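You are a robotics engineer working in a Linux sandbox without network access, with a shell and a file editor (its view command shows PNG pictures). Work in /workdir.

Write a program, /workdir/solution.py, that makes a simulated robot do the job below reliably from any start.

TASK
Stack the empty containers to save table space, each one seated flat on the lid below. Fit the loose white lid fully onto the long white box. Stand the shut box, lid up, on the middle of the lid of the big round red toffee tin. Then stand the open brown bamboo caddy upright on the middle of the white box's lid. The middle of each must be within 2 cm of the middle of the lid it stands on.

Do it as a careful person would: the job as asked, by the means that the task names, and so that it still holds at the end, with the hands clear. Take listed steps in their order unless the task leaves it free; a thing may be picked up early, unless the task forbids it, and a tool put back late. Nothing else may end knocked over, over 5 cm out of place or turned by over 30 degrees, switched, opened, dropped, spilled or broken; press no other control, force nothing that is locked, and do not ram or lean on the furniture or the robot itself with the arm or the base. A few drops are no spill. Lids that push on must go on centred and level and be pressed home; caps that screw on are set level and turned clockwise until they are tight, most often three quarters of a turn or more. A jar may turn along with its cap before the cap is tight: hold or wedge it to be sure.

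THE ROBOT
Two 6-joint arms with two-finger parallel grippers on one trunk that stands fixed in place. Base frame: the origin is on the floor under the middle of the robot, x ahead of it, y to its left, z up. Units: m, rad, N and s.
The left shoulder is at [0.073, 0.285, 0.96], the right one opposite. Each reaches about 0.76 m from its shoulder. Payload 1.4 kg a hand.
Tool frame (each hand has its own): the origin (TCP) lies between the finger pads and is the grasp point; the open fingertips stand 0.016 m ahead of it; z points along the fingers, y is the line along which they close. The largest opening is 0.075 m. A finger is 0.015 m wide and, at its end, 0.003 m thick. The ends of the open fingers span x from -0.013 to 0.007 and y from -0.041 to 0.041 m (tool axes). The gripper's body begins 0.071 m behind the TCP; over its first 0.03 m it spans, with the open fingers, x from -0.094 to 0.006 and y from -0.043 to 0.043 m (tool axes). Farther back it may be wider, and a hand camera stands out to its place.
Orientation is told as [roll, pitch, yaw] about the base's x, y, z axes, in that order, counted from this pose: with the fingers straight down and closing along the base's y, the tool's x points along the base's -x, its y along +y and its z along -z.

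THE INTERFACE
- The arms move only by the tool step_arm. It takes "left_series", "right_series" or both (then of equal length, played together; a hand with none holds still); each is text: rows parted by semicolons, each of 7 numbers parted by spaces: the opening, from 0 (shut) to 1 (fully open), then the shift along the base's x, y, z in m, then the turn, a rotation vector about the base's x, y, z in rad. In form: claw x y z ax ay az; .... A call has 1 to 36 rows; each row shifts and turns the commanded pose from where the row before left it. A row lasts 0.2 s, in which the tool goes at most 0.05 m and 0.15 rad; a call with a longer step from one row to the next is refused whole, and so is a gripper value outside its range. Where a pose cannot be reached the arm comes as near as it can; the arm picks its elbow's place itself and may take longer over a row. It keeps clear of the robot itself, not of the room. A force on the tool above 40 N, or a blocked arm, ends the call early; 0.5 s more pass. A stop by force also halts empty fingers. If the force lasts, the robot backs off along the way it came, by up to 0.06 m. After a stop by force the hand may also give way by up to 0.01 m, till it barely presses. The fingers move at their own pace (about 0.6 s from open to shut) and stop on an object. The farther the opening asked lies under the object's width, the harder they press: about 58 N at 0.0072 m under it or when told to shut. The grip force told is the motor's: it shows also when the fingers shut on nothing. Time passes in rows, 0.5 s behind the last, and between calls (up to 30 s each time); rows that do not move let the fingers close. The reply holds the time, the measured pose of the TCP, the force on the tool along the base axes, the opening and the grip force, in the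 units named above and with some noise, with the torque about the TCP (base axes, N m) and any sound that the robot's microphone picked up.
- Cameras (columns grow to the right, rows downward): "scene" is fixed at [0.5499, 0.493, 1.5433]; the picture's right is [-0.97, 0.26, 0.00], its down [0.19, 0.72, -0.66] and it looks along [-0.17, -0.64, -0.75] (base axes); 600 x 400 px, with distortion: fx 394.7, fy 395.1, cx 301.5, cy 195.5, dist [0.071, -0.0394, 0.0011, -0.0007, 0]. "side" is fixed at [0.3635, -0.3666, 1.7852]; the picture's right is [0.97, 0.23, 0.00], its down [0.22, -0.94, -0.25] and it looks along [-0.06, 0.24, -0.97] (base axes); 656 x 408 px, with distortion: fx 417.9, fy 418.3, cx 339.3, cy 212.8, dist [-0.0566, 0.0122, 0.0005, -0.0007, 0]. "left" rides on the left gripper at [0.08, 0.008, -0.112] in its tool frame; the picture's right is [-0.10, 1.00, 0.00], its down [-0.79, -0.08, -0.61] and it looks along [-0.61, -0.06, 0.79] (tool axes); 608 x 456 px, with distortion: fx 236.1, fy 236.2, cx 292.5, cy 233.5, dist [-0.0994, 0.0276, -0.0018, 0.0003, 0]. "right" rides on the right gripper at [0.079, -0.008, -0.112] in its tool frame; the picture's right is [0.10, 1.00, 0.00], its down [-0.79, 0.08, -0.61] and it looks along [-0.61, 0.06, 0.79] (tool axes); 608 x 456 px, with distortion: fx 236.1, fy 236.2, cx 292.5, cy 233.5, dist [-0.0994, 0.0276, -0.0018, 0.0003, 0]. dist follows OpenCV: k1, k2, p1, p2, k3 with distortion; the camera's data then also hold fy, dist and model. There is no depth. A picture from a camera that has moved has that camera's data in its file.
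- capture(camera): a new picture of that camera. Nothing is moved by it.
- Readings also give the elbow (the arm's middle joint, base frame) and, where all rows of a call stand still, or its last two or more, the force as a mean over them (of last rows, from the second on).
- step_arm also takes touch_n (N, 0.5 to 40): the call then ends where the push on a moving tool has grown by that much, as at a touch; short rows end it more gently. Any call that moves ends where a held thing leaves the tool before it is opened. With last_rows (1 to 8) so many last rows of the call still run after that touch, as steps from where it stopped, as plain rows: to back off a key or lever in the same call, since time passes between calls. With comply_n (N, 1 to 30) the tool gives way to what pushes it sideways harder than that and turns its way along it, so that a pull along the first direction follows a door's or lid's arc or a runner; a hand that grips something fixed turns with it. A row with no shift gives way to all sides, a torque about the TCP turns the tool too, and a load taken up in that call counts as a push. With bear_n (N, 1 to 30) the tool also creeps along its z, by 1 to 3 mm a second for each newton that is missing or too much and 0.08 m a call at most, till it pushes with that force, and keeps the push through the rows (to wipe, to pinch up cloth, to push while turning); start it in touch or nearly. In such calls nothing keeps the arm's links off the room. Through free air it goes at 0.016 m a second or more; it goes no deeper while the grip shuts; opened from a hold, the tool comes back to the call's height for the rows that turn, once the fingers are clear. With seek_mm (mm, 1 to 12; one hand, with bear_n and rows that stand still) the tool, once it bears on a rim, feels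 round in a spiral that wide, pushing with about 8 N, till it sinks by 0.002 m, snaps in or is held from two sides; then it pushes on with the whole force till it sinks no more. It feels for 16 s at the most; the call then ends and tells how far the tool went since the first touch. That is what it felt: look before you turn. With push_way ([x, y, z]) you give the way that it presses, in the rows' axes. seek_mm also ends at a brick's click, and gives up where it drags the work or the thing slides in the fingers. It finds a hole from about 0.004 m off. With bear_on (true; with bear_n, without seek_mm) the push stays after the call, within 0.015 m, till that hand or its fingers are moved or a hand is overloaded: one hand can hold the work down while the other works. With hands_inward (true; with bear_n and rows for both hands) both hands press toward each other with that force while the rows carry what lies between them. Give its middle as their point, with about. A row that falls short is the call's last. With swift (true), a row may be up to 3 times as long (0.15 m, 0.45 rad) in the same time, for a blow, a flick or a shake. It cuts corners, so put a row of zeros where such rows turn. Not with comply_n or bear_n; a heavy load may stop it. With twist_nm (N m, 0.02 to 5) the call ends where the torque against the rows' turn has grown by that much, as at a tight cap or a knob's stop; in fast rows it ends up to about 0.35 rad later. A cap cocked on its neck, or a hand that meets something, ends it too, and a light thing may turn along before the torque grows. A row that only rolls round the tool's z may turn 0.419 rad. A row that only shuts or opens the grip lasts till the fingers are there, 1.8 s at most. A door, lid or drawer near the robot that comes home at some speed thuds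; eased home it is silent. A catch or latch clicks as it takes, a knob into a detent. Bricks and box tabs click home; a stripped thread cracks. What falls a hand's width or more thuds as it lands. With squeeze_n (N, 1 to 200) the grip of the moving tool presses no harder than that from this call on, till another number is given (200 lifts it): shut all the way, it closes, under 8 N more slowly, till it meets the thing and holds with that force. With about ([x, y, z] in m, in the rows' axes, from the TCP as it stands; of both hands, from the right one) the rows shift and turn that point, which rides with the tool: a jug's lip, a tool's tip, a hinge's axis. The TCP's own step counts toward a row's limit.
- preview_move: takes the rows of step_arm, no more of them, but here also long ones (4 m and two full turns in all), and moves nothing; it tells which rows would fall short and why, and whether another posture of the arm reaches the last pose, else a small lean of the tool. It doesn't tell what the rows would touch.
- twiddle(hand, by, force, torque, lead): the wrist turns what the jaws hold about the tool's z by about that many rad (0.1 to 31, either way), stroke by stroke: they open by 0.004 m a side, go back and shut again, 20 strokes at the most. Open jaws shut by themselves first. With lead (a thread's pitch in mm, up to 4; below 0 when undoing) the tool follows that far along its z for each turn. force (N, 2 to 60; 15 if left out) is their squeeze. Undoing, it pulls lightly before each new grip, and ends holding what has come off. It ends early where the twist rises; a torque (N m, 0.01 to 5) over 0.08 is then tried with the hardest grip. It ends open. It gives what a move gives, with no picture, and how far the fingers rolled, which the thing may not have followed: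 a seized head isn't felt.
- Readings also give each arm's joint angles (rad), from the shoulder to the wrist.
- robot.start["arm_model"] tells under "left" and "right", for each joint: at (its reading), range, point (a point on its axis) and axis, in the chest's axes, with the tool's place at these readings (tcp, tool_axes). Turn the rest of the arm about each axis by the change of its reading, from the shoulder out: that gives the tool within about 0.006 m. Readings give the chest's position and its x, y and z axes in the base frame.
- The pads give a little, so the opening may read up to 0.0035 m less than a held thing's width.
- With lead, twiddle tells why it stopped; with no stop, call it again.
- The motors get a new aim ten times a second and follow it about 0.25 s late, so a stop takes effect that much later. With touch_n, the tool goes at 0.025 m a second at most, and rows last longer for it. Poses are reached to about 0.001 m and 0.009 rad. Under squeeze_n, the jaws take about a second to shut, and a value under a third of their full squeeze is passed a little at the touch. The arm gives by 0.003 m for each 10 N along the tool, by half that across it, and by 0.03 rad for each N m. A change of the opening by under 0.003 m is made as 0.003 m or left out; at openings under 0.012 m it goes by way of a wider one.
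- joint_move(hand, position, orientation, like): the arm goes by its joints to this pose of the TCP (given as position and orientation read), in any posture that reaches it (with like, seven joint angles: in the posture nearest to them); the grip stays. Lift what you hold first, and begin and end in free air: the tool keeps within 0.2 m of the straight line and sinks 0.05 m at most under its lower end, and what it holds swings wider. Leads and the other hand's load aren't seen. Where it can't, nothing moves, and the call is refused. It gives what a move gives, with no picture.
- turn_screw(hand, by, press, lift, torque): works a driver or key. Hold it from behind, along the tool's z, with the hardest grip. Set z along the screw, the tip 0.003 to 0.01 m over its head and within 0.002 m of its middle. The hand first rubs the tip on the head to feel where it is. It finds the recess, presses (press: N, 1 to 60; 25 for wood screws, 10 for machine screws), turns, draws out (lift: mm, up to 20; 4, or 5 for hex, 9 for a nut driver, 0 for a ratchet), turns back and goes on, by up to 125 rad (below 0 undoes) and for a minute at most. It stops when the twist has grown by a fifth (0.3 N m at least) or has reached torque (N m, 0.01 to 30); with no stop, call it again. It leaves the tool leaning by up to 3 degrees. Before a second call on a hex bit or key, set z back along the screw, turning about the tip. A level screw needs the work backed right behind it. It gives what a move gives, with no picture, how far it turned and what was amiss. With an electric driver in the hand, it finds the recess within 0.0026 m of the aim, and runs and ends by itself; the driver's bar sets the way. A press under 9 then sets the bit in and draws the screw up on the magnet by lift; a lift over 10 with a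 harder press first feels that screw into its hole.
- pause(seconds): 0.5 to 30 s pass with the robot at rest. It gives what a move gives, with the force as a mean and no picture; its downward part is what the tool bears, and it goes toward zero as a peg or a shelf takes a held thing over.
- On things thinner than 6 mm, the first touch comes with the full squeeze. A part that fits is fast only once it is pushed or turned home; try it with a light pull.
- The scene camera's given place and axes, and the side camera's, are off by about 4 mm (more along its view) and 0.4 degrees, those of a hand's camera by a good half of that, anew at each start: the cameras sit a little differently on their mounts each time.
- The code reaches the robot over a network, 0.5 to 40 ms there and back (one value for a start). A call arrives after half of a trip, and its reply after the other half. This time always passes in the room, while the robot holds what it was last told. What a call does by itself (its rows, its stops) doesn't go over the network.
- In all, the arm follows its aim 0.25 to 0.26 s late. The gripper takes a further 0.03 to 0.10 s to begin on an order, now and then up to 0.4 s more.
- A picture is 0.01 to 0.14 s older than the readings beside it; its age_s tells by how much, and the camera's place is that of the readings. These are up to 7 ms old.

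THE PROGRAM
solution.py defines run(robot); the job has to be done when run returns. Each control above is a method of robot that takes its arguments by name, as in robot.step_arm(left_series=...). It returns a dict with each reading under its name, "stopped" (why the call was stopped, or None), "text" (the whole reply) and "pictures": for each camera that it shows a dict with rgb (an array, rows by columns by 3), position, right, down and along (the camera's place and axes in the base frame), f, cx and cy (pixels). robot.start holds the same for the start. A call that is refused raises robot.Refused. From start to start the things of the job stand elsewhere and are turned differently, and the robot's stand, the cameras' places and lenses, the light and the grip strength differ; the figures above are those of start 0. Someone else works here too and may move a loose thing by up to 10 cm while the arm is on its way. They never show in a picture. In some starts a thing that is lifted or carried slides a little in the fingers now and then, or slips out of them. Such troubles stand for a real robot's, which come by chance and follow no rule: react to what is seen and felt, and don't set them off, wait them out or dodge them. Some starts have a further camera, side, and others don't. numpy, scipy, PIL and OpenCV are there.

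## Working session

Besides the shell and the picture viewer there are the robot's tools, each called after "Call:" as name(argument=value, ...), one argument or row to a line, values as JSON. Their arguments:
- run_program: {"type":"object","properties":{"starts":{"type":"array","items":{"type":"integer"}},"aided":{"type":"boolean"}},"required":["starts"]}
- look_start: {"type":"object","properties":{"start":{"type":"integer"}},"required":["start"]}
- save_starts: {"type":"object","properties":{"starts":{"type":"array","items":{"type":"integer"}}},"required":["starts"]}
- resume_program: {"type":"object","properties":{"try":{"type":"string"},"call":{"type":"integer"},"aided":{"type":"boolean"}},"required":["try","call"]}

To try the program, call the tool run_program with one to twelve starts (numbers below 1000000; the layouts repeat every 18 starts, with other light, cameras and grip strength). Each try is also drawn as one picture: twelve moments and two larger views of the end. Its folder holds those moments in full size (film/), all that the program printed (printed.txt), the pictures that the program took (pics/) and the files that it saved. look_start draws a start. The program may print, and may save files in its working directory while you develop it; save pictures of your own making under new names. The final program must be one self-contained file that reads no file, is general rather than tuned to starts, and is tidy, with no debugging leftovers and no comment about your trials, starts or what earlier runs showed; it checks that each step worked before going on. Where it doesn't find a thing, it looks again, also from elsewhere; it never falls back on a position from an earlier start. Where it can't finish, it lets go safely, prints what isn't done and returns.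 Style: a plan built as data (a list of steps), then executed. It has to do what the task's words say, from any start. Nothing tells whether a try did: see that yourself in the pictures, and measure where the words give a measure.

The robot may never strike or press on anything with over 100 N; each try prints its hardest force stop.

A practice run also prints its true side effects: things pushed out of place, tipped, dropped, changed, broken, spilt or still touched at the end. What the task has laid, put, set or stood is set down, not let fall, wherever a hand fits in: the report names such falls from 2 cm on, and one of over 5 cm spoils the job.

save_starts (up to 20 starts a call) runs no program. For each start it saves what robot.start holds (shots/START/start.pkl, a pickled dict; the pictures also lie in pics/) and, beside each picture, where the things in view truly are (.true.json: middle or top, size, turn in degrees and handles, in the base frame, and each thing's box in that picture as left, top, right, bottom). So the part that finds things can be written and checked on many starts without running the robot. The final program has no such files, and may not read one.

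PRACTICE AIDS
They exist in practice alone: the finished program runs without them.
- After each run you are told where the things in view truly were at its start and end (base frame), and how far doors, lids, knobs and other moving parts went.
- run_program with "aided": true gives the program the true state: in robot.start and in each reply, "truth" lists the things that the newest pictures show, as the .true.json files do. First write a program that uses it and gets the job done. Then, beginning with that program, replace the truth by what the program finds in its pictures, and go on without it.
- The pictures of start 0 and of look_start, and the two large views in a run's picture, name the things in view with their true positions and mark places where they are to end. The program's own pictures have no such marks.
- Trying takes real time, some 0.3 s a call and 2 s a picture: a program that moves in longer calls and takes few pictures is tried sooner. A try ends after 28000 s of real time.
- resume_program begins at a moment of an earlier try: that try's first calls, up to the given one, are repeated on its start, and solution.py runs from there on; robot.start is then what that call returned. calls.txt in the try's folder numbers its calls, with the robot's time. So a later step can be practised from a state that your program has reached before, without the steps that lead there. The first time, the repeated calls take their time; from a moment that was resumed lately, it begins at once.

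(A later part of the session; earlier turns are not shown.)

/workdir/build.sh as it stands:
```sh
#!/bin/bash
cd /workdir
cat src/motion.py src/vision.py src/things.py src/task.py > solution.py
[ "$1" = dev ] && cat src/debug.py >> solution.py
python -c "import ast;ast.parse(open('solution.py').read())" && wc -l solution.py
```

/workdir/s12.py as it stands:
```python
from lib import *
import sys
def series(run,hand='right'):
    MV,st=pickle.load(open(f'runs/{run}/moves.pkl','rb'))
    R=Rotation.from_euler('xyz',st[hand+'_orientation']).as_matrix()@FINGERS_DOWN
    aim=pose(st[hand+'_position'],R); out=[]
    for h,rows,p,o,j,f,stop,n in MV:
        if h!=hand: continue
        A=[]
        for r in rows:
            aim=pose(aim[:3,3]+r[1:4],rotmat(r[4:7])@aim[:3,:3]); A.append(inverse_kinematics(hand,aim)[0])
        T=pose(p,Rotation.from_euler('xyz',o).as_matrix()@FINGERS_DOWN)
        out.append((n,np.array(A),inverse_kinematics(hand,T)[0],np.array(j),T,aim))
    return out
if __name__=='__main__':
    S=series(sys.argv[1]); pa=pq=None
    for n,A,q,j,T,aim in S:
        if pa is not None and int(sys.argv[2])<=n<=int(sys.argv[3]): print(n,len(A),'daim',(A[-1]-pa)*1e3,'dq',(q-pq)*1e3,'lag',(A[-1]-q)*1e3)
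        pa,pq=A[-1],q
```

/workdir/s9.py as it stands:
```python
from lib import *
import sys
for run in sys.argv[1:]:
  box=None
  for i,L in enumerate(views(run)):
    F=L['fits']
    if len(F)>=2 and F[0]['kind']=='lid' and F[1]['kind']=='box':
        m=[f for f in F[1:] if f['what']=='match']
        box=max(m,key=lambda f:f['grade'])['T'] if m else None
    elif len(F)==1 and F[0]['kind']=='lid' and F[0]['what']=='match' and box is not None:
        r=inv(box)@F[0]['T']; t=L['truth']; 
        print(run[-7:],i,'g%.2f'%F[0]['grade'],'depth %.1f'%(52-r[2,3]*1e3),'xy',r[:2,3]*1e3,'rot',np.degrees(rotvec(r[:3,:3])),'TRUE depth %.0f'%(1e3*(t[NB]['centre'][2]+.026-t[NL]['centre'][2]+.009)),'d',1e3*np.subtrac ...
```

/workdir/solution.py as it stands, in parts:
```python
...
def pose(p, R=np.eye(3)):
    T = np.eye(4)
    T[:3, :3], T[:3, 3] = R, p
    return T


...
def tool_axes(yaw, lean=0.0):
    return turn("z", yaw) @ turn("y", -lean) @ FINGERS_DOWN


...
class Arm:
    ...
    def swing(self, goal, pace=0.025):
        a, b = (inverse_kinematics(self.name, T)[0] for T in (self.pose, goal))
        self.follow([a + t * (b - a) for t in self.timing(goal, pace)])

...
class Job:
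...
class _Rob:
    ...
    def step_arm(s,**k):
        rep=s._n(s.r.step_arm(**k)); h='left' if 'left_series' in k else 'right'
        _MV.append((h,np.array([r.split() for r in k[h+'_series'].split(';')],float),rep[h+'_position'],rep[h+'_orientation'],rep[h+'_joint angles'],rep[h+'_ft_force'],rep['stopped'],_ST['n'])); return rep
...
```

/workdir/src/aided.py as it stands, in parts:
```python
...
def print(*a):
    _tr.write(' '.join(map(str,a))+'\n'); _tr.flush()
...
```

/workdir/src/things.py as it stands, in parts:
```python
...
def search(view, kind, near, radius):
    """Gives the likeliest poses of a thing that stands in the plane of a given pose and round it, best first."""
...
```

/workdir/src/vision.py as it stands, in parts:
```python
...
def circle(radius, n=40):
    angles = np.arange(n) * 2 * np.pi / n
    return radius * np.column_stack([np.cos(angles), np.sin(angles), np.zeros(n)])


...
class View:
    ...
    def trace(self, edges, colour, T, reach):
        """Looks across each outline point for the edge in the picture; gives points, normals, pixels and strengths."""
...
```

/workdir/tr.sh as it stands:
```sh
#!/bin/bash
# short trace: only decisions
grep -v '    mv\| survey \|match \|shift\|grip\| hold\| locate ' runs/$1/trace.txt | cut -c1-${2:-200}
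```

```bash
cd /workdir && grep -h HOOK runs/025_*/trace.txt | cut -c1-70 | tr '\n' ';'; echo; ./tr.sh 025_start35 200 | grep -v 'TRI\|lower'; grep -v ' survey ' runs/025_start34/trace.txt | awk '/PLAN caddy/{f=1} f' | grep -v '    mv\|locate tin' | cut -c1-170 | head -24;  grep -v ' survey ' runs/025_start20/trace.txt | awk '/PLAN caddy/{f=1} f' | grep -v '    mv\|locate tin' | cut -c1-170 | head -24
```

```text
 61.4 HOOK 18.3 bias 0.0 depth vs first look 19.1; 57.7 HOOK 9.6 bias 0.0 depth vs first look 10.0; 54.8 HOOK 17.7 bias 0.0 depth vs first look 16.0; 50.1 HOOK 9.6 bias 0.0 depth vs first look 8.8; 53.8 HOOK 16.6 bias 0.0 depth vs first look 17.3; 54.8 HOOK 17.8 bias 0.0 depth vs first look 18.7; 93.3 HOOK 11.9 bias 0.0 depth vs first look 10.8; 56.8 HOOK 13.4 bias 0.0 depth vs first look 14.1; 61.0 HOOK 14.6 bias 0.0 depth vs first look 14.4; 51.5 HOOK 4.4 bias 0.0 depth vs first look 2.0; 76.5 HOOK 2.6 bias 4.0 depth vs first look 3.3; 99.5 HOOK 2.0 bias 2.6 depth vs first look 1.8;128.2 HOOK 2.5 bias 2.0 depth vs first look 2.2;272.5 HOOK 15.5 bias 0.0 depth vs first look 16.5;
  5.7 SURVEY None {'tin': '[579.6 -47.1 748. ] y0.1 t2.4', 'caddy': '[576.2 157.9 758.2] y0.9 t1.9', 'box': '[ 524.2 -389.   747.5] y89.7 t0.2', 'lid': '[ 368.3 -233.7  751. ] y89.8 t0.0'}
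  5.7 PLAN lid right lean 0 y0.000 [ 368.3 -233.7  751. ] y89.8 t0.0 -> [ 524.2 -389.   842.5] y89.7 t0.0 margins 0.83 [0.35, 0.4]
 51.5 HOOK 4.4 bias 0.0 depth vs first look 2.0
 76.5 HOOK 2.6 bias 4.0 depth vs first look 3.3
 99.5 HOOK 2.0 bias 2.6 depth vs first look 1.8
128.2 HOOK 2.5 bias 2.0 depth vs first look 2.2
151.8 LETGO : the right hand is held up
188.7 SURVEY None {'tin': '[579.8 -50.9 749.2] y-0.5 t2.3', 'caddy': '[575.4 156.2 758.6] y1.1 t1.9', 'box': '[ 544.1 -350.2  747.8] y88.7 t0.2', 'lid': '[ 368.1 -230.9  751.1] y89.6 t0.0'}
188.7 PLAN box right lean 25 y0.000 [ 544.1 -350.2  747.8] y-91.3 t0.0 -> [ 599.1 -351.5  747.8] y-91.3 t0.0 margins 0.97 [0.43, 0.5]
225.5 PLAN lid right lean 0 y0.000 [ 368.1 -230.9  751.1] y89.6 t0.0 -> [ 507.9 -342.3  848.2] y85.8 t0.0 margins 0.85 [0.38, 0.57]
272.5 HOOK 15.5 bias 0.0 depth vs first look 16.5
278.9 PLAN shut box right lean 0 y0.000 [ 509.4 -340.   755.8] y86.0 t0.0 -> [ 509.4 -340.   755.8] y86.0 t0.0 margins 0.49 [0.49]
302.2 !! ['heard: snap'] None
305.1 PLAN shut box right lean 35 y0.000 [ 508.6 -341.4  755.7] y85.6 t0.0 -> [576.9 -52.  863.2] y25.6 t0.0 margins 0.31 [0.39, 0.49]
353.7 INSPECT {'shut box': '[ 0.3  3.2 -1.4] y29.9 t0.1'} TRUE [ 1.  4. 35.] [ -6. 226.  -2.]
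353.7 PLAN caddy left lean 60 y0.043 [575.4 156.2 758.6] y-13.9 t0.0 -> [554.5 -45.2 922.9] y-34.9 t0.0 margins 1.19 [0.45, 0.62]
412.9 INSPECT {'shut box': '[ 0.3  3.2 -1.4] y29.9 t0.1', 'caddy': '[ 6.7  1.5 57.1] y30.1 t0.1'} TRUE [ 4.  0. 35.] [  6.   1. 131.]
412.9 LETGO NoneType: None
415.3 END cpu 23 calls 348
144.7 PLAN caddy left lean 50 y-0.043 [486.7 329.6 748.6] y-3.8 t0.0 -> [553.6  54.5 919.8] y-26.4 t0.0 margins 0.52 [0.48, 0.67]
149.8   grip left 0.04 gap 0.04
152.3   #30 left locate caddy g0.77 [493.5 319.8 752.3] y-0.7 t1.9 d [ 6.8 -9.8  3.7] TRUE [488. 331. 818.] y13 t0
154.3   #31 left locate caddy g0.72 [494.1 324.2 750.5] y-2.5 t2.7 d [ 0.6  4.3 -1.8] TRUE [488. 331. 818.] y13 t0
156.8   #32 left locate caddy g0.72 [493.3 327.2 751.1] y-5.8 t2.5 d [-0.8  3.   0.6] TRUE [488. 331. 818.] y13 t0
157.8   #33 left locate caddy g0.63 [493.2 327.5 751.5] y-5.1 t2.5 d [-0.1  0.3  0.4] TRUE [488. 331. 818.] y13 t0
158.7   #34 left locate caddy g0.70 [493.8 327.1 751.3] y-4.3 t2.7 d [ 0.6 -0.4 -0.1] TRUE [488. 331. 818.] y13 t0
165.7   grip left 0 gap 0.009
167.4   #35 left match caddy g0.65 [487.1 325.3 768.4] y-3.3 t2.5 d [-0.5  0.6  2.6] TRUE [482. 328. 834.] y15 t1
167.4   hold caddy [94.9 43.7 74.3] [-0.9 49.8 -0.1] gap 0.0087
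176.3   #36 left match caddy g0.76 [586.5  45.1 921.6] y-27.3 t15.8 d [ 33.2 -12.    1.6] TRUE [570.  58. 985.] y-19 t14
176.3   hold caddy [ 71.7  48.3 100.6] [-2.3 35.6  1.5] gap 0.0059
179.3   #37 scene locate caddy g0.00 [566.8  60.8 916.6] y36.9 t0.2 d [13.6  9.6 -0.9] TRUE [570.  58. 985.] y-19 t14
179.3   #38 side locate caddy g0.00 [553.3  56.4 919.1] y36.8 t0.1 d [4.2 4.3 0.1] TRUE [570.  58. 985.] y-19 t14
179.3   #39 right locate caddy g0.00 [568.8  71.9 915.4] y36.3 t2.6 d [8.7 7.5 4.1] TRUE [570.  58. 985.] y-19 t14
179.3   TRI caddy None TRUE [ 2.  4. 35.] [ 20.   8. 165.]
179.3 LETGO : the caddy is not to be seen over the box
203.0   lower True z 877.1
205.1   grip left 0.0179 gap 0.0177
207.5   grip left 0.04 gap 0.0397
215.6   grip left 0.075 gap 0.0747
215.6   grip right 0.075 gap 0.0747
215.6   TRI shut box [2.4 3.6 0.6] y35.4 t0.0 TRUE [ 2.  4. 35.] [-59. 281.  -2.]
215.6 INSPECT {'shut box': '[2.4 3.6 0.6] y35.4 t0.0'} TRUE [ 2.  4. 35.] [-59. 281.  -2.]
143.4 PLAN caddy right lean 45 y-0.043 [401.5 178.3 748.8] y38.2 t0.0 -> [548.3 -63.5 910.6] y25.8 t0.0 margins 0.76 [0.39, 0.58]
148.0   grip right 0.04 gap 0.0397
150.8   #31 right locate caddy g0.89 [391.3 175.2 738.8] y38.1 t4.8 d [-10.2  -3.1 -10.1] TRUE [406. 175. 818.] y65 t0
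152.8   #32 right locate caddy g0.78 [394.4 173.3 744. ] y38.3 t5.3 d [ 3.  -1.8  5.3] TRUE [406. 175. 818.] y65 t0
155.3   #33 right locate caddy g0.73 [395.4 173.7 746.1] y38.8 t5.3 d [1.1 0.3 2.1] TRUE [406. 175. 818.] y65 t0
156.3   #34 right locate caddy g0.76 [395.7 172.9 746.6] y38.9 t5.2 d [ 0.3 -0.7  0.5] TRUE [406. 175. 818.] y65 t0
163.1   grip right 0 gap 0.0076
165.9   #35 right match caddy g0.46 [400.8 166.4 768.3] y37.8 t6.0 d [ 4.8 -4.6  2.7] TRUE [409. 169. 838.] y66 t0
165.9   hold caddy [87.3 42.  81.3] [ 2.1 47.9 -0.4] gap 0.0076
176.1   #36 right match caddy g0.78 [567.5 -52.  905.1] y25.2 t12.2 d [18.9 11.5 -1.8] TRUE [564. -65. 975.] y54 t12
176.1   hold caddy [73.3 43.7 98.6] [-0.9 36.3  0.2] gap 0.0059
180.4   #37 scene locate caddy g0.00 [568.  -67.7 907.9] y30.7 t0.4 d [20.5 -1.8 -0.4] TRUE [564. -66. 975.] y54 t12
180.4   #38 side locate caddy g0.00 [548.8 -52.3 909.6] y30.9 t0.1 d [ 5.7 -9.6 -0.2] TRUE [564. -66. 975.] y54 t12
180.4   #39 left locate caddy g0.00 [568.  -49.8 898.1] y30.8 t1.6 d [11.  -6.8  0.8] TRUE [564. -66. 975.] y54 t12
180.4   TRI caddy None TRUE [-2.  1. 35.] [ 14. -16. 155.]
180.4 LETGO : the caddy is not to be seen over the box
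201.0   lower True z 872.7
203.1   grip right 0.0174 gap 0.0173
205.5   grip right 0.04 gap 0.0405
213.7   grip left 0.075 gap 0.0751
215.2   grip right 0.075 gap 0.0751
215.2   TRI shut box [-0.9  1.3 -0.3] y-155.8 t0.1 TRUE [-2.  1. 35.] [-140.  235.   -2.]
215.2 INSPECT {'shut box': '[-0.9  1.3 -0.3] y-155.8 t0.1'} TRUE [-2.  1. 35.] [-140.  235.   -2.]
215.2 SURVEY None {'tin': '[550.4 -58.  747.2] y0.0 t0.2', 'caddy': '[405.5 188.7 748.9] y-6.8 t0.2', 'shut box': '[549.7 -56.8 825.9] y-155.8 t0.1'}
```

```bash
cd /workdir && cat > s16.py <<'EOF'
import re,glob,sys,numpy as np
for f in sorted(sum([glob.glob(f'runs/{p}_*/trace.txt') for p in sys.argv[1:]],[])):
    cur=None; out=[]
    for l in open(f):
        if 'PLAN caddy' in l: cur=[l.split('PLAN caddy ')[1][:22]]; out.append(cur)
        m=re.search(r'hold caddy \[(.*?)\] \[(.*?)\] gap ([\d.]+)',l)
        if m and cur is not None:
            p=np.array(m[1].split(),float); r=np.array(m[2].split(),float); a=np.radians(r[1])
            up=p[0]*np.sin(a)+p[2]*np.cos(a); fw=-(p[2]*np.sin(a)-p[0]*np.cos(a))
            cur.append('(z%.0f f%.0f L%.0f r%.0f g%.1f)'%(up,fw,r[1],r[0],float(m[3])*1e3))
    for c in out: print(f[5:16],*c[:3],c[-1] if len(c)>3 else '')
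EOF
python s16.py 024 025; cat exp_cad.py | head -50
```

```text
024_start13 right lean 50 y-0.043  (z123 f2 L48 r-2 g7.3) (z125 f2 L46 r-2 g7.2) (z125 f2 L46 r-2 g7.2)
024_start20 right lean 45 y-0.043  (z121 f1 L47 r1 g7.8) (z125 f1 L38 r-1 g6.2) (z125 f2 L37 r-0 g6.2)
024_start21 left lean 50 y0.043 [4 (z121 f3 L51 r0 g8.4) (z123 f4 L44 r1 g7.6) (z123 f3 L45 r1 g7.6)
024_start22 right lean 60 y-0.043  (z132 f1 L60 r-2 g6.5) (z133 f-0 L54 r-1 g5.8) (z133 f-0 L54 r-1 g5.8)
024_start22 right lean 60 y0.043 [ (z124 f1 L50 r1 g6.8) (z125 f2 L47 r2 g6.8) (z125 f2 L47 r2 g6.8)
024_start23 left lean 55 y-0.043 [ (z125 f4 L54 r0 g7.8) (z125 f5 L54 r-1 g7.8) (z124 f5 L53 r-1 g7.8)
024_start24 left lean 40 y-0.043 [ 
024_start24 left lean 40 y0.043 [5 (z123 f4 L40 r0 g6.4) (z123 f4 L40 r0 g6.4) (z123 f3 L40 r0 g6.4)
024_start25 right lean 45 y-0.043  
024_start25 right lean 45 y0.043 [ (z125 f2 L44 r-0 g7.0) (z126 f1 L40 r-0 g6.6) (z126 f1 L40 r-0 g6.6)
024_start26 right lean 55 y-0.043  
024_start26 right lean 55 y0.043 [ 
024_start26 left lean 50 y0.043 [3 (z124 f2 L51 r-1 g8.5) (z123 f4 L49 r0 g8.5) 
024_start27 left lean 45 y0.043 [3 (z123 f2 L44 r3 g6.2) (z124 f3 L43 r3 g6.2) 
024_start28 right lean 50 y-0.043  (z122 f5 L49 r-0 g8.8) (z123 f6 L48 r-1 g8.8) (z123 f6 L48 r-1 g8.8)
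024_start29 left lean 50 y0.043 [3 (z124 f0 L52 r-0 g7.5) (z123 f4 L51 r1 g7.5) (z123 f4 L50 r2 g7.5)
025_start13 right lean 50 y-0.043  (z123 f2 L45 r-2 g6.9) (z123 f2 L45 r-2 g6.9) (z123 f2 L45 r-2 g6.9)
025_start20 right lean 45 y-0.043  (z119 f-2 L48 r2 g7.6) (z123 f1 L36 r-1 g5.9) 
025_start20 right lean 50 y-0.043  (z121 f3 L40 r-3 g6.2) (z122 f2 L39 r-3 g5.9) (z122 f3 L38 r-3 g5.9)
025_start26 right lean 55 y-0.043  (z122 f9 L54 r-2 g9.5) (z122 f9 L54 r-1 g9.5) (z124 f3 L41 r-3 g6.1)
025_start28 right lean 50 y-0.043  
025_start28 right lean 50 y0.043 [ (z121 f1 L49 r0 g7.6) (z122 f3 L48 r1 g7.6) (z122 f3 L48 r1 g7.6)
025_start30 left lean 45 y0.043 [4 (z124 f2 L43 r2 g6.5) (z124 f3 L44 r2 g6.5) 
025_start31 right lean 50 y-0.043  (z123 f2 L43 r-2 g6.7) (z123 f2 L43 r-2 g6.7) 
025_start32 left lean 65 y0.043 [5 (z125 f6 L58 r-0 g9.4) (z126 f7 L58 r0 g9.4) (z125 f7 L58 r0 g9.4)
025_start33 right lean 50 y-0.043  (z118 f7 L49 r-1 g9.4) (z118 f7 L49 r-1 g9.4) (z118 f7 L49 r-1 g9.4)
025_start34 left lean 50 y-0.043 [ (z120 f5 L50 r-1 g8.7) (z124 f-0 L36 r-2 g5.9) 
025_start34 left lean 50 y0.043 [4 (z124 f3 L50 r-0 g7.7) (z127 f4 L45 r1 g7.1) (z128 f4 L44 r1 g7.1)
025_start35 left lean 60 y0.043 [5 (z126 f-1 L53 r1 g7.4) (z130 f-0 L47 r1 g6.7) (z130 f-1 L47 r2 g6.7)

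def _run(robot):
    job=Job(robot); job.survey()
    def state(tag,hand):
        robot.capture(camera='scene'); t=_ST['truth']['bamboo caddy']
        print('  %s gap %.4f tilt %s z %.4f rel'%(tag,hand.gap,t['tilt'],t['centre'][2]),np.round((np.array(t['centre'])-hand.pose[:3,3])@hand.pose[:3,:3]*1e3,1))
    for lean,z,fw,sq in ((55,0.131,0,200),(55,0.123,0.005,200),(55,0.115,0.010,200),(55,0.131,0,25),(55,0.123,0.005,25),(40,0.123,0.002,200)):
        HANDLING[CADDY]=Handling([pose([fw,y,z],tool_axes(0,lean)) for y in (0.0435,)],0.04,0.165-z,sq,(0.001,0.02))
        print(lean,z,fw,sq)
        try:
            P=job.places[CADDY]
            hand,hover=job.take(CADDY,[[raised(facing('left',pose(P[:3,3])),0.17)]])
            state('up',hand); T=hand.pose
            hand.glide(shifted(T,[0.05,-0.2,0]),0.012); state('out',hand)
            hand.play([np.zeros(6)]*30); state('wait',hand)
            hand.glide(T,0.012); state('back',hand)
            hand.look_past_load()
            hand.bring(raised(hand.taken_from,0.015),0.008); hand.lower(0.04); hand.release(); job.places[CADDY]=hand.taken_from
        except Setback as e:
            print(e); job.let_go(); job.survey()
```

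```bash
cd /workdir && python s9.py 025_start35 | cut -c1-200; grep -v ' survey ' runs/025_start35/trace.txt | grep -v 'g0.00' | awk '$1>27 && $1<77' | grep -v 'match lid' | cut -c1-150 | awk '!/match box/ || (prev!=$2); {prev=$2}' | head -70; python vv.py 025_start35 3 330 9 10 11 12 13 14
```

```text
start35 11 g0.65 depth 4.4 xy [  5.5 -10.8] rot [0.5 0.7 0.7] TRUE depth 2 d [0. 0.] tilt 3 0 yaw -1.0
start35 15 g0.65 depth 2.6 xy [ 5.5 -7.6] rot [-1.7  1.   0.1] TRUE depth 7 d [4. 0.] tilt 0 12 yaw 0.0
start35 19 g0.65 depth 2.0 xy [ 5.8 -7.2] rot [-1.3  0.6  0. ] TRUE depth 5 d [ 4. -1.] tilt 1 11 yaw 0.0
start35 23 g0.68 depth 2.5 xy [  5.9 -11. ] rot [-0.8  3.5  0.4] TRUE depth 6 d [5. 1.] tilt 2 15 yaw 1.0
start35 43 g0.89 depth 29.5 xy [110.9 189.1] rot [ 0.1 -1.2  5.3] TRUE depth 32 d [-129.  115.] tilt 0 0 yaw 2.0
start35 46 g0.91 depth 15.5 xy [ 6.6 -6.5] rot [0.3 0.7 0.2] TRUE depth 15 d [1. 0.] tilt 1 0 yaw 0.0
 28.1     mv r c20 [ 366.5 -226.7  862.1] err [-0.3  1.   0.2] f [ 0.5 -1.1 -2.4] 
 31.6     mv r c21 [ 426.3 -387.5  859.7] err [-1.2  1.2 -0.5] f [-6.2  0.6 -0.7] 
 31.6   hold lid [-0.2 -0.6 16.8] [ 2.5 -0.1 -0. ] gap 0.0644
 31.6   #8 right locate box g0.65 [ 526.8 -394.2  754.4] y87.3 t1.5 d [ 2.6 -5.3  5.1] TRUE [ 526. -383.  776.] y-90 t0
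 34.1     mv r c23 [ 512.8 -379.6  848.5] err [-2.  -1.7 -0.9] f [-4.2  0.9  1.1] 
 34.1   hold lid [ 0.  -0.9 16.2] [ 3.7 -0.2  0.3] gap 0.0644
 34.1   #9 right match box g0.41 [ 526.9 -388.6  755.1] y87.4 t1.3 d [0.1 5.6 0.7] TRUE [ 526. -383.  776.] y-90 t0
 35.1     mv r c25 [ 516.3 -374.8  851.1] err [ 1.8 -1.6  1.4] f [-2.8  0.4  0.1] 
 35.1   hold lid [-0.  -0.8 16.4] [3.3 0.  0. ] gap 0.0644
 35.1   #10 right match box g0.45 [ 527.5 -385.9  756.4] y87.7 t1.4 d [0.5 2.7 1.4] TRUE [ 526. -383.  776.] y-90 t0
 36.8     mv r c27 [ 514.6 -391.6  846.8] err [1.7 0.3 0.5] f [-2.   1.1  1.1] 
 38.1     mv r c28 [ 512.4 -391.6  829.9] err [-0.9  0.3 -1.4] f [-2.8  0.1  1.2] 
 39.0     mv r c29 [ 512.7 -384.3  831.1] err [-0.8  0.7 -0.2] f [-2.5 -0.2 -1.3] 
 40.1     mv r c30 [ 512.7 -381.1  825.1] err [-1.7  1.4 -3.5] f [-3.4 -0.1  0.9] 
 41.0     mv r c31 [ 513.2 -382.5  824.9] err [-1.2 -0.  -3.7] f [-1.5 -0.3 -0.4] 
 41.7     mv r c32 [ 514.1 -381.7  827.6] err [-0.3  0.8 -1. ] f [-2.4 -0.1 -2.4] 
 42.8     mv r c33 [ 514.9 -379.1  826.9] err [-0.3  0.6  1. ] f [-4.6  0.8  0.7] 
 43.7     mv r c34 [ 517.8 -378.5  823.6] err [ 0.9  0.1 -0.1] f [-7.9  1.3  1.1] 
 44.6     mv r c35 [ 525.7 -379.8  825.2] err [ 1.8 -0.9  1.3] f [-6.   1.  -0.1] 
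 46.2     mv r c36 [ 527.6 -378.9  823.6] err [0.3 0.1 1.1] f [-7.3  0.4 -0.6] 
 47.5     mv r c37 [ 531.  -379.1  822.3] err [0.5 0.1 1. ] f [-6.5  1.1  0.1] T
 48.8     mv r c38 [ 533.  -379.1  818.6] err [0.6 0.2 0.2] f [-9.4  0.9  0.1] T
 49.7     mv r c39 [ 532.2 -379.   812.4] err [-0.8  0.1 -3.2] f [-6.9  0.8  0.1] T
 51.5     mv r c40 [ 537.2 -379.4  819.3] err [ 4.2 -0.3  6.7] f [ 9.5 -2.  -0.4] T
 51.5   lower True z 819.3
 51.5   hold lid [ 1.  -0.7 15.1] [ 2.7  0.7 -0.2] gap 0.0658
 51.5 HOOK 4.4 bias 0.0 depth vs first look 2.0
 53.3     mv r c42 [ 541.1 -380.5  869.2] err [ 3.9 -1.1  4.8] f [ 6.9 -0.5 -1.2] 
 54.0     mv r c43 [ 536.3 -378.9  863.3] err [-0.9  0.5 -1.1] f [ 3.3 -0.9  0.2] 
 56.3     mv r c44 [ 430.  -386.   864.3] err [-0.3  0.6  1.5] f [ 5.2 -0.1  0.1] 
 56.3   hold lid [ 0.  -0.2 15.9] [ 1.2 -0.4  0.1] gap 0.0658
 56.3   #12 right locate box g0.66 [ 539.1 -388.2  755.6] y87.8 t2.0 d [12.3  6.   1.2] TRUE [ 537. -377.  776.] y-90 t0
 59.1     mv r c46 [ 525.7 -371.   851.2] err [-0.6  0.2  1.6] f [-5.7 -0.1  0.5] 
 59.1   hold lid [ 0.1 -0.  16.1] [0.7 0.  0.1] gap 0.0658
 59.1   #13 right match box g0.39 [ 539.1 -379.7  754.8] y87.8 t1.8 d [-0.   8.5 -0.8] TRUE [ 537. -377.  776.] y-90 t0
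 59.9     mv r c48 [ 526.3 -364.   846.6] err [ 0.7  0.2 -2.5] f [ 5.4 -1.  -1. ] 
 59.9   hold lid [ 0.2 -0.1 15.9] [0.9 0.2 0.1] gap 0.0658
 59.9   #14 right match box g0.42 [ 538.8 -378.9  754.5] y88.1 t2.0 d [-0.2  0.7 -0.3] TRUE [ 537. -377.  776.] y-90 t0
 61.7     mv r c50 [ 524.7 -384.5  840.1] err [1.2 0.1 0.3] f [-1.1  1.1  1.1] 
 63.0     mv r c51 [ 524.7 -384.8  824.4] err [ 0.7 -0.1 -0.4] f [0.5 1.  1.2] 
 64.0     mv r c52 [ 523.8 -378.4  822.9] err [-0.5 -0.7 -1.8] f [ 5.7 -1.5 -0.5] 
 65.1     mv r c53 [ 524.2 -375.   821.1] err [-0.9  0.3 -0.9] f [-1.5 -0.7  1.4] 
 66.2     mv r c54 [ 524.1 -372.5  816.7] err [-1.9 -0.  -2.6] f [-3.9 -0.1  1.4] 
 66.9     mv r c55 [ 525.8 -373.   818.5] err [-0.2 -0.5 -0.8] f [-5.2  0.9 -1.1] 
 67.8     mv r c56 [ 529.5 -372.2  819.7] err [ 1.9 -0.7  2.6] f [-4.9 -0.7  0.8] 
 68.5     mv r c57 [ 529.4 -371.2  817.3] err [1.8 0.3 0.2] f [-4.1 -0.1  1. ] 
 69.4     mv r c58 [ 533.5 -371.   815. ] err [-1.1  0.7 -2.4] f [-6.  -0.3  1.3] 
 70.1     mv r c59 [ 534.3 -372.3  817.8] err [-0.3 -0.6  0.4] f [-0.7  0.5 -1.6] 
 71.6     mv r c60 [ 536.9 -371.2  817.3] err [-1.2  0.6  1.2] f [-9.4  0.5  0.2] 
 73.0     mv r c61 [ 540.6 -372.3  819. ] err [-0.6 -0.4  4.1] f [-1.2  0.6  1.4] T
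 74.5     mv r c62 [ 543.9 -371.6  819.8] err [0.8 0.4 7.8] f [-7.9  1.1  2.8] T
 75.4     mv r c63 [ 544.1 -371.9  819.6] err [ 0.2 -0.3  2.8] f [ 0.2 -0.7  2.1] T
 76.5     mv r c64 [ 544.1 -372.3  819.4] err [ 0.2 -0.7  5.6] f [-1.2  0.9  3.5] T
 76.5   lower True z 819.4
 76.5   hold lid [ 0.8 -0.5 15.3] [ 2.   0.6 -0.2] gap 0.0658
 76.5 HOOK 2.6 bias 4.0 depth vs first look 3.3
```

View /workdir/view/a.png

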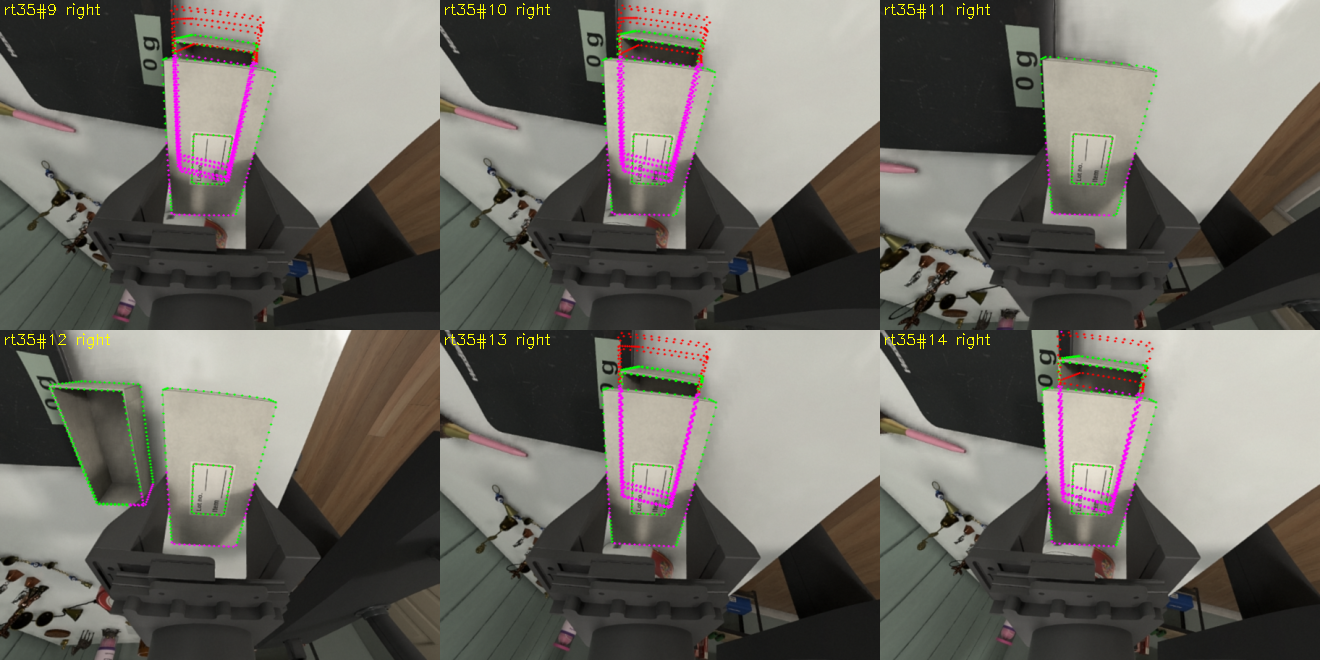

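```bash
cd /workdir && sed -i '/^for d in D:/,$d' s15.py && python s15.py $(ls runs | grep -E '^02[1245]_') && cat > s17.py <<'EOF'
import pickle,numpy as np
from numpy.linalg import norm
np.set_printoptions(precision=2,suppress=True,linewidth=200)
D=pickle.load(open('D.pkl','rb'))
N=[d for d in D if d['extra']<.25]; T=[d for d in D if d['extra']>.65]
print(len(N),len(T))
u=lambda v:v/(norm(v)+1e-9)
feats={'|f|':lambda d:norm(d['f']),'|df|':lambda d:norm(d['f']-d['pf']),'|pf|':lambda d:norm(d['pf']),'|lag|':lambda d:norm(d['lag']),'|prev|':lambda d:norm(d['prev']),'|move|':lambda d:norm(d['move']),'|last|':lambda d:norm(d['last']),'|rot|':lambda d:norm(d['rot'])*1e3,'rows':lambda d:d['rows'],
'lag.move':lambda d:d['lag']@u(d['move']),'prev.move':lambda d:d['prev']@u(d['move']),'f.lag':lambda d:d['f']@u(d['lag']),'pf.move':lambda d:d['pf']@u(d['move']),'df.lag':lambda d:(d['f']-d['pf'])@u(d['lag']),'|dq|':lambda d:norm(d['dq']),'mindq':lambda d:np.abs(d['dq']).min()}
for k,f in feats.items():
    a=np.array([f(d) for d in N]); b=np.array([f(d) for d in T])
    print('%10s'%k,np.percentile(a,[0,.5,2,10,50,90,98]),'|',np.percentile(b,[0,10,50,90,100]))
print(np.histogram([d['extra'] for d in D],np.arange(-.1,1.6,.1))[0])
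EOF
python s17.py
```

```text
2677 [2512   99   14   13   25   13    1    0]
2604 42
       |f| [ 0.37  0.93  1.25  1.9   4.06  8.34 12.25] | [ 0.68  1.61  3.22  8.11 12.38]
      |df| [ 0.1   0.37  0.71  1.29  4.04  9.96 15.96] | [ 0.77  1.82  4.34 12.88 16.7 ]
      |pf| [ 0.37  0.72  1.17  1.76  3.61  7.95 11.66] | [1.11 1.65 3.99 7.24 9.67]
     |lag| [ 0.12  0.82  1.29  2.54  6.15 13.49 20.66] | [ 0.42  1.09  2.5   4.05 14.5 ]
    |prev| [ 0.25  0.72  1.18  2.29  5.95 13.21 19.22] | [ 0.75  3.    5.71 10.82 15.37]
    |move| [  0.24   1.47   2.44   3.25   7.78 105.58 291.46] | [  0.86   2.96   6.96 159.24 350.15]
    |last| [ 0.24  0.54  0.7   1.3   3.34  7.54 12.07] | [0.47 1.5  3.1  5.97 9.46]
     |rot| [   0.      0.      0.      2.89   14.45   89.63 1105.73] | [   1.07    6.14   14.58  645.61 3140.73]
      rows [ 1.  1.  1.  1.  3. 11. 23.] | [ 1.   1.   2.  14.9 36. ]
  lag.move [-20.4  -14.02 -10.71  -1.97   3.8   11.66  19.12] | [-3.6  -1.34 -0.06  2.27 14.06]
 prev.move [-34.67 -18.01 -14.57  -7.41   0.89   8.26  15.32] | [-12.33  -8.64  -0.85   4.17  14.86]
     f.lag [-16.22 -11.41  -7.74  -4.66  -1.64   1.92   4.55] | [-12.37  -4.97  -1.1    1.78   4.57]
   pf.move [-12.06  -8.91  -6.7   -3.8   -0.77   2.52   5.73] | [-7.01 -2.91 -0.4   2.19  3.8 ]
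    df.lag [-19.24 -12.46  -9.03  -4.67  -0.66   2.32   5.73] | [-10.06  -6.84  -1.03   2.03  12.88]
      |dq| [   0.      1.8     3.31    7.49   38.29  618.74 1792.79] | [   4.54    7.38   31.74  698.   3386.5 ]
     mindq [  0.     0.     0.01   0.07   0.73  13.59 160.52] | [  0.02   0.1    0.68  23.7  250.51]
[ 741 1542  277   51   10    4    6    7    5   20    5    7    1    0    1    0]
```

```bash
cd /workdir && cat > exp_settle.py <<'EOF'

def _run(robot):
    job=Job(robot); h=job.hands['right']; h.swing(pose([0.47,-0.3,0.9],tool_axes(0,0)))
    rng=np.random.default_rng(0); out=[]; shown=0
    for name,opt,still in (('plain',{},0),('touch',{'touch_n':40},0),('still',{},3),('swift',{'swift':True},0),('twist',{'twist_nm':5},0)):
        off=np.zeros(3); rep=robot.step_arm(right_series='1 0 0 0 0 0 0'); n=0
        for i in range(220):
            new=rng.uniform(-.008,.008,3); d=(new-off)/2 if i<219 else -off/2; off=off+2*d
            rows=['1 %.5f %.5f %.5f 0 0 0'%tuple(d)]*2+['1 0 0 0 0 0 0']*still
            r=robot.step_arm(right_series='; '.join(rows),**opt)
            extra=r['clock']-rep['clock']-.2*len(rows)-.5
            out.append((name,extra,off,r['right_position'],r['right_ft_force'],r['right_torque'],r['right_orientation'])); rep=r
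            if extra>.6 and shown<1: print(r['text']); shown+=1
        e=np.array([o[1] for o in out if o[0]==name]); print(name,np.histogram(e,[-1,.2,.4,.6,.8,1.0,1.3,9])[0])
    _pk.dump(out,open('settle.pkl','wb'))
EOF
./build.sh dev; cat exp_settle.py >> solution.py
```

```text
1081 solution.py
```

Call:
run_program(
  starts=[35],
  aided=true,
)

```text
start 35: the program ran to its end; ended at 1188 s after 1106 calls; force stops 0; side effects: none; picture: runs/026_start35/film.png
truly, at the start (base frame, m): long white box middle [0.526, -0.383, 0.776], turned -90.0 degrees; toffee tin lid middle [0.55, -0.05, 0.82], turned -90.0 degrees; bamboo caddy middle [0.544, 0.176, 0.818], turned 156.0 degrees; long white box lid middle [0.37, -0.23, 0.759], turned -90.0 degrees; toffee tin middle [0.55, -0.05, 0.788], turned -90.0 degrees; postal scale tare button middle [0.594, -0.485, 0.769], slid to -0.0 (shut 0.0, open 0.002)
truly, at the end (base frame, m): long white box middle [0.526, -0.383, 0.776], turned -90.0 degrees; toffee tin lid middle [0.55, -0.05, 0.82], turned -90.0 degrees; bamboo caddy middle [0.544, 0.176, 0.818], turned 156.0 degrees; long white box lid middle [0.37, -0.23, 0.759], turned -90.0 degrees; postal scale tare button middle [0.594, -0.485, 0.769], slid to -0.0 (shut 0.0, open 0.002); toffee tin middle [0.55, -0.05, 0.788], turned -90.0 degrees; postal scale middle [0.68, -0.43, 0.759], turned -90.0 degrees; pen middle [0.615, -0.575, 0.755], turned -30.0 degrees; small chain bell middle [0.776, -0.081, 0.756], turned to -0.2 degrees (shut 0.0, open 360.0); makeup brush middle [0.84, -0.32, 0.766], turned -10.0 degrees; tiny chain bell middle [0.725, 0.017, 0.756], turned to 0.0 degrees (shut 0.0, open 360.0); medium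 chain bell middle [0.85, -0.103, 0.757], turned to -1.3 degrees (shut 0.0, open 360.0)
truly, parts that move: postal scale tare button slides from 0 (shut) to 2 (open) mm: -0 at the start, -0 to -0 on the way, -0 at the end; small chain bell turns from 0 (shut) to 360 (open) degrees: -0.2 at the start, -0.2 to -0.2 on the way, -0.2 at the end; tiny chain bell turns from 0 (shut) to 360 (open) degrees: 0 at the start, 0 to 0 on the way, 0 at the end; medium chain bell turns from 0 (shut) to 360 (open) degrees: -1.3 at the start, -1.3 to -1.3 on the way, -1.3 at the end
clock: 16.1
left_position: [0.2729, 0.0293, 0.9703]
left_orientation: [-0.003, -0.01, -0.003]
left_ft_force: [0.0, 0.0, 0.6]
left_torque: [0.01, -0.01, 0.02]
left_finger_gap: 0.075
left_grip_force: 0.0
left_joint angles: [0.815, 0.382, 0.0, 1.403, 1.344, 1.576, 0.812]
left_elbow: [0.1409, 0.214, 1.205]
right_position: [0.4732, -0.2975, 0.8947]
right_orientation: [0.005, 0.014, 0.002]
right_ft_force: [-2.4, -0.6, -1.8]
right_torque: [-0.03, -0.06, -0.01]
right_finger_gap: 0.075
right_grip_force: 0.1
right_joint angles: [0.003, 0.794, 0.0, 1.058, 1.302, 1.566, 0.002]
right_elbow: [0.2679, -0.2991, 1.1451]
right joints allow a turn about the tool's z of: [2.094, -2.094]
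chest position: [0.0, 0.0001, 0.9598]
chest axes: [[1.0, 0.0, 0.0], [0.0, 1.0, 0.0], [0.0, 0.0, 1.0]]
plain [214   2   0   0   2   2   0]
touch [176  36   3   0   4   1   0]
still [209   0   0   3   6   2   0]
swift [211   6   0   0   3   0   0]
twist [215   2   0   0   3   0   0]
```

```bash
cd /workdir && cat > s18.py <<'EOF'
import pickle,numpy as np
from numpy.linalg import norm
np.set_printoptions(precision=2,suppress=True,linewidth=200)
O=pickle.load(open('runs/026_start35/settle.pkl','rb'))
P=np.array([o[3] for o in O]); A=np.array([o[2] for o in O]); ex=np.array([o[1] for o in O]); F=np.array([o[4] for o in O]); R=np.array([o[6] for o in O])
lag=(A-P); lag-=np.median(lag[ex>.6],0); lag*=1e3
for i in np.nonzero(ex>.6)[0]: print(i,O[i][0],'%.1f'%ex[i],'prev lag',lag[i-1],'lag',lag[i],'next',lag[min(i+1,len(O)-1)],'move',(A[i]-A[i-1])*1e3,'pf',F[i-1],'f',F[i],R[i]*1e3)
N=ex<.3
print('df',np.percentile(norm(np.diff(F,axis=0),axis=1)[N[1:]],[0,1,3,10,50]),'f',np.percentile(norm(F,axis=1)[N],[0,1,3,10,50]),'lag',np.percentile(norm(lag,axis=1)[N],[0,1,3,10,50]))
import cv2
im=np.full((500,1500,3),255,np.uint8)
for i in range(len(O)):
    c=(0,0,255) if ex[i]>.6 else (0,0,0)
    cv2.circle(im,(int(250+F[i,0]*20),int(250-F[i,2]*20)),1+(ex[i]>.6),c,-1)
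    cv2.circle(im,(int(750+lag[i,0]*20),int(250-lag[i,2]*20)),1+(ex[i]>.6),c,-1)
    d=F[i]-F[i-1]; cv2.circle(im,(int(1250+d[0]*12),int(250-d[2]*12)),1+(ex[i]>.6),c,-1)
cv2.imwrite('view/a.png',im)
EOF
python s18.py
```

```text
11 plain 0.9 prev lag [ 3.   -0.68  2.1 ] lag [ 2.23  0.8  -0.9 ] next [2.16 2.92 3.38] move [0.53 2.18 2.8 ] pf [7.6 0.9 0.7] f [-2.4 -0.6 -1.8] [ 5. 14.  2.]
55 plain 1.0 prev lag [ 1.51  3.92 -5.95] lag [4.33 1.61 4.95] next [ 5.59  3.16 -1.55] move [ -2.88 -11.31   1.4 ] pf [-11.8  -1.   -2.8] f [4.8 0.5 0.8] [ 5. 23.  0.]
139 plain 0.8 prev lag [ 3.92  2.99 -1.71] lag [ 1.5   0.7  -1.76] next [1.34 0.42 8.28] move [-1.52 -3.29 -6.75] pf [-5.7  0.1 -1. ] f [-1.9  0.7  0.4] [ 5. -2.  0.]
165 plain 1.0 prev lag [1.32 2.39 1.91] lag [4.61 1.75 3.71] next [ 1.94  2.58 -4.06] move [-2.61 -0.75  6.  ] pf [-1.8 -0.6  0.5] f [-1.8  0.2 -1.9] [ 5. 23.  3.]
239 touch 1.1 prev lag [ 1.59  0.16 -5.57] lag [ 0.46  0.53 -1.8 ] next [ 2.48 -0.35  7.78] move [ -0.22   1.37 -12.64] pf [-7.2  0.8 -1.8] f [ 6.1 -0.8  2.2] [ 5. -4.  2.]
350 touch 0.8 prev lag [ 1.26 -1.85  3.58] lag [1.76 1.65 1.04] next [ 0.59  0.63 -1.64] move [ 0.9   6.2  -0.84] pf [0.  0.  0.9] f [-5.4 -0.3 -1.5] [ 5. 10.  2.]
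366 touch 0.9 prev lag [ 2.36 -3.66 10.26] lag [-0.65 -0.37 -0.25] next [ 0.75 -1.57 -0.1 ] move [  3.08   3.59 -12.21] pf [ 1.2  0.6 -2. ] f [-0.5  0.   1.2] [5. 4. 0.]
388 touch 0.9 prev lag [-0.15  0.68 -1.02] lag [ 0.38 -0.26  0.14] next [ 1.65 -3.43  3.82] move [ 1.04  6.66 -5.03] pf [-9.  -0.1 -1.3] f [-0.5 -1.4  0.9] [5. 2. 2.]
433 touch 0.9 prev lag [-0.34 -0.42 11.18] lag [ 1.57 -0.44 -0.  ] next [1.39 0.   4.16] move [ 4.61 -0.22 -8.08] pf [ 7.  -0.8  0.9] f [-5.1 -0.2 -1.3] [5. 5. 2.]
453 still 0.9 prev lag [-0.77  0.48  1.23] lag [-0.51 -0.77  1.72] next [-1.2  -0.96  4.24] move [-1.44 -4.55  1.49] pf [-4.7 -1.  -0.2] f [ 2.2  0.5 -1.2] [ 5. 12.  0.]
466 still 0.9 prev lag [ 0.86 -0.05 -5.35] lag [3.44 1.   2.3 ] next [ 2.85 -3.61  5.47] move [-1.52 13.05  2.65] pf [-3.3  1.1 -0.8] f [-0.3 -0.4 -0.5] [ 5. 16.  2.]
469 still 0.9 prev lag [ 2.2  -3.06 -3.09] lag [-0.36 -0.06 -0.54] next [3.87 3.49 7.27] move [-3.36 -1.9   3.36] pf [-6.2  0.4 -0.4] f [5.3 1.6 1.8] [ 5. -2.  0.]
472 still 0.9 prev lag [ 0.85  0.22 -3.91] lag [ 0.89 -1.15 -0.67] next [ 2.68 -3.62  9.76] move [-1.35 12.23 -2.96] pf [-6.2  0.4 -1.5] f [-9.3 -0.8 -1. ] [6. 0. 2.]
476 still 0.9 prev lag [ 0.29 -2.61  1.17] lag [ 0.36 -0.22  1.06] next [2.66 3.31 6.57] move [ 0.17 -6.21 -0.21] pf [-2.8  0.2  0.1] f [-0.5  0.  -0.3] [5. 0. 0.]
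562 still 1.1 prev lag [1.86 3.68 8.81] lag [-0.37  0.19 -3.23] next [ 0.92  2.24 -9.79] move [ 0.87 -5.49  7.36] pf [ 7.6 -0.2 -0.4] f [-2.5 -0.4 -1.5] [ 5. 10.  0.]
578 still 1.0 prev lag [-0.31  1.56 -1.68] lag [-0.72 -0.29 -0.95] next [ 0.42 -3.77 -2.91] move [ 3.29  7.55 -5.67] pf [ 6.2 -1.2  0. ] f [2.7 0.  1.4] [5. 9. 2.]
611 still 0.8 prev lag [-0.68 -3.36 -2.04] lag [-0.66 -0.    0.05] next [-0.6   1.92 -4.48] move [-0.38 -1.94  2.09] pf [ 3.4 -0.2  0.8] f [3.8 0.  0. ] [ 6. 12. -2.]
627 still 0.8 prev lag [-0.95  2.39 -4.28] lag [-0.69  0.17  0.  ] next [ 1.4  -0.28  3.  ] move [-2.24 -1.91  8.58] pf [-6.7 -0.4 -1.9] f [ 4.2 -0.6  0. ] [5. 7. 2.]
633 still 0.9 prev lag [1.67 0.84 2.37] lag [-1.5  -1.47 -3.81] next [-1.33 -0.94  2.07] move [ 2.12 -5.11 -2.78] pf [5.1 0.  0.6] f [-10.5   0.1  -2.8] [5. 2. 0.]
642 still 0.8 prev lag [-2.04 -1.18 -4.73] lag [-0.69  0.    1.51] next [ 0.14  0.8  -6.51] move [-3.85 -7.92  8.54] pf [-6.4  1.1 -0.9] f [ 9.1 -0.2  1.1] [ 5. 16.  0.]
661 swift 1.0 prev lag [-0.15  2.7  -2.07] lag [-2.03  0.15 -3.38] next [-0.65 -0.92  3.69] move [ 1.22 -0.05 -2.31] pf [ 3.4 -0.3  1.4] f [-0.2  0.2  1.2] [5. 0. 2.]
687 swift 0.9 prev lag [ 0.99 -1.2  -1.17] lag [ 0.42 -2.01  3.76] next [-0.1   1.01 -0.56] move [-2.87 -2.81  6.34] pf [-2.5  0.  -0.9] f [2.9 0.4 0.1] [ 5. 17.  0.]
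847 swift 0.9 prev lag [ 3.51 -2.26 -3.21] lag [-0.74  0.11 -2.46] next [-0.32  0.41 -1.39] move [-0.95 -7.43  0.85] pf [-9.4  0.3 -1.8] f [-0.4  1.  -0.2] [5. 4. 0.]
917 twist 0.9 prev lag [-1.43  2.63  1.3 ] lag [-1.51 -0.49  3.59] next [ 0.44 -0.67  2.99] move [-2.38 -0.82  3.59] pf [-6.2 -0.8 -1.7] f [5.  0.4 0.7] [ 5. 14.  2.]
958 twist 0.9 prev lag [ 1.95 -0.83 -1.93] lag [ 0.42 -0.2  -0.37] next [-0.6   3.25  5.41] move [-1.13 -8.26  1.76] pf [-4.5  0.  -1.2] f [ 2.5 -0.5  0.7] [5. 7. 0.]
965 twist 0.9 prev lag [2.3  3.05 4.76] lag [-0.96  0.33  0.09] next [ 0.41 -1.68  1.03] move [ 1.44  6.48 -9.67] pf [-2.6  0.1 -0.9] f [1.9 0.8 1.1] [5. 2. 2.]
df [0.33 0.75 1.12 1.84 9.43] f [0.71 1.39 1.81 2.76 6.42] lag [0.4  0.92 1.33 2.31 5.07]
```

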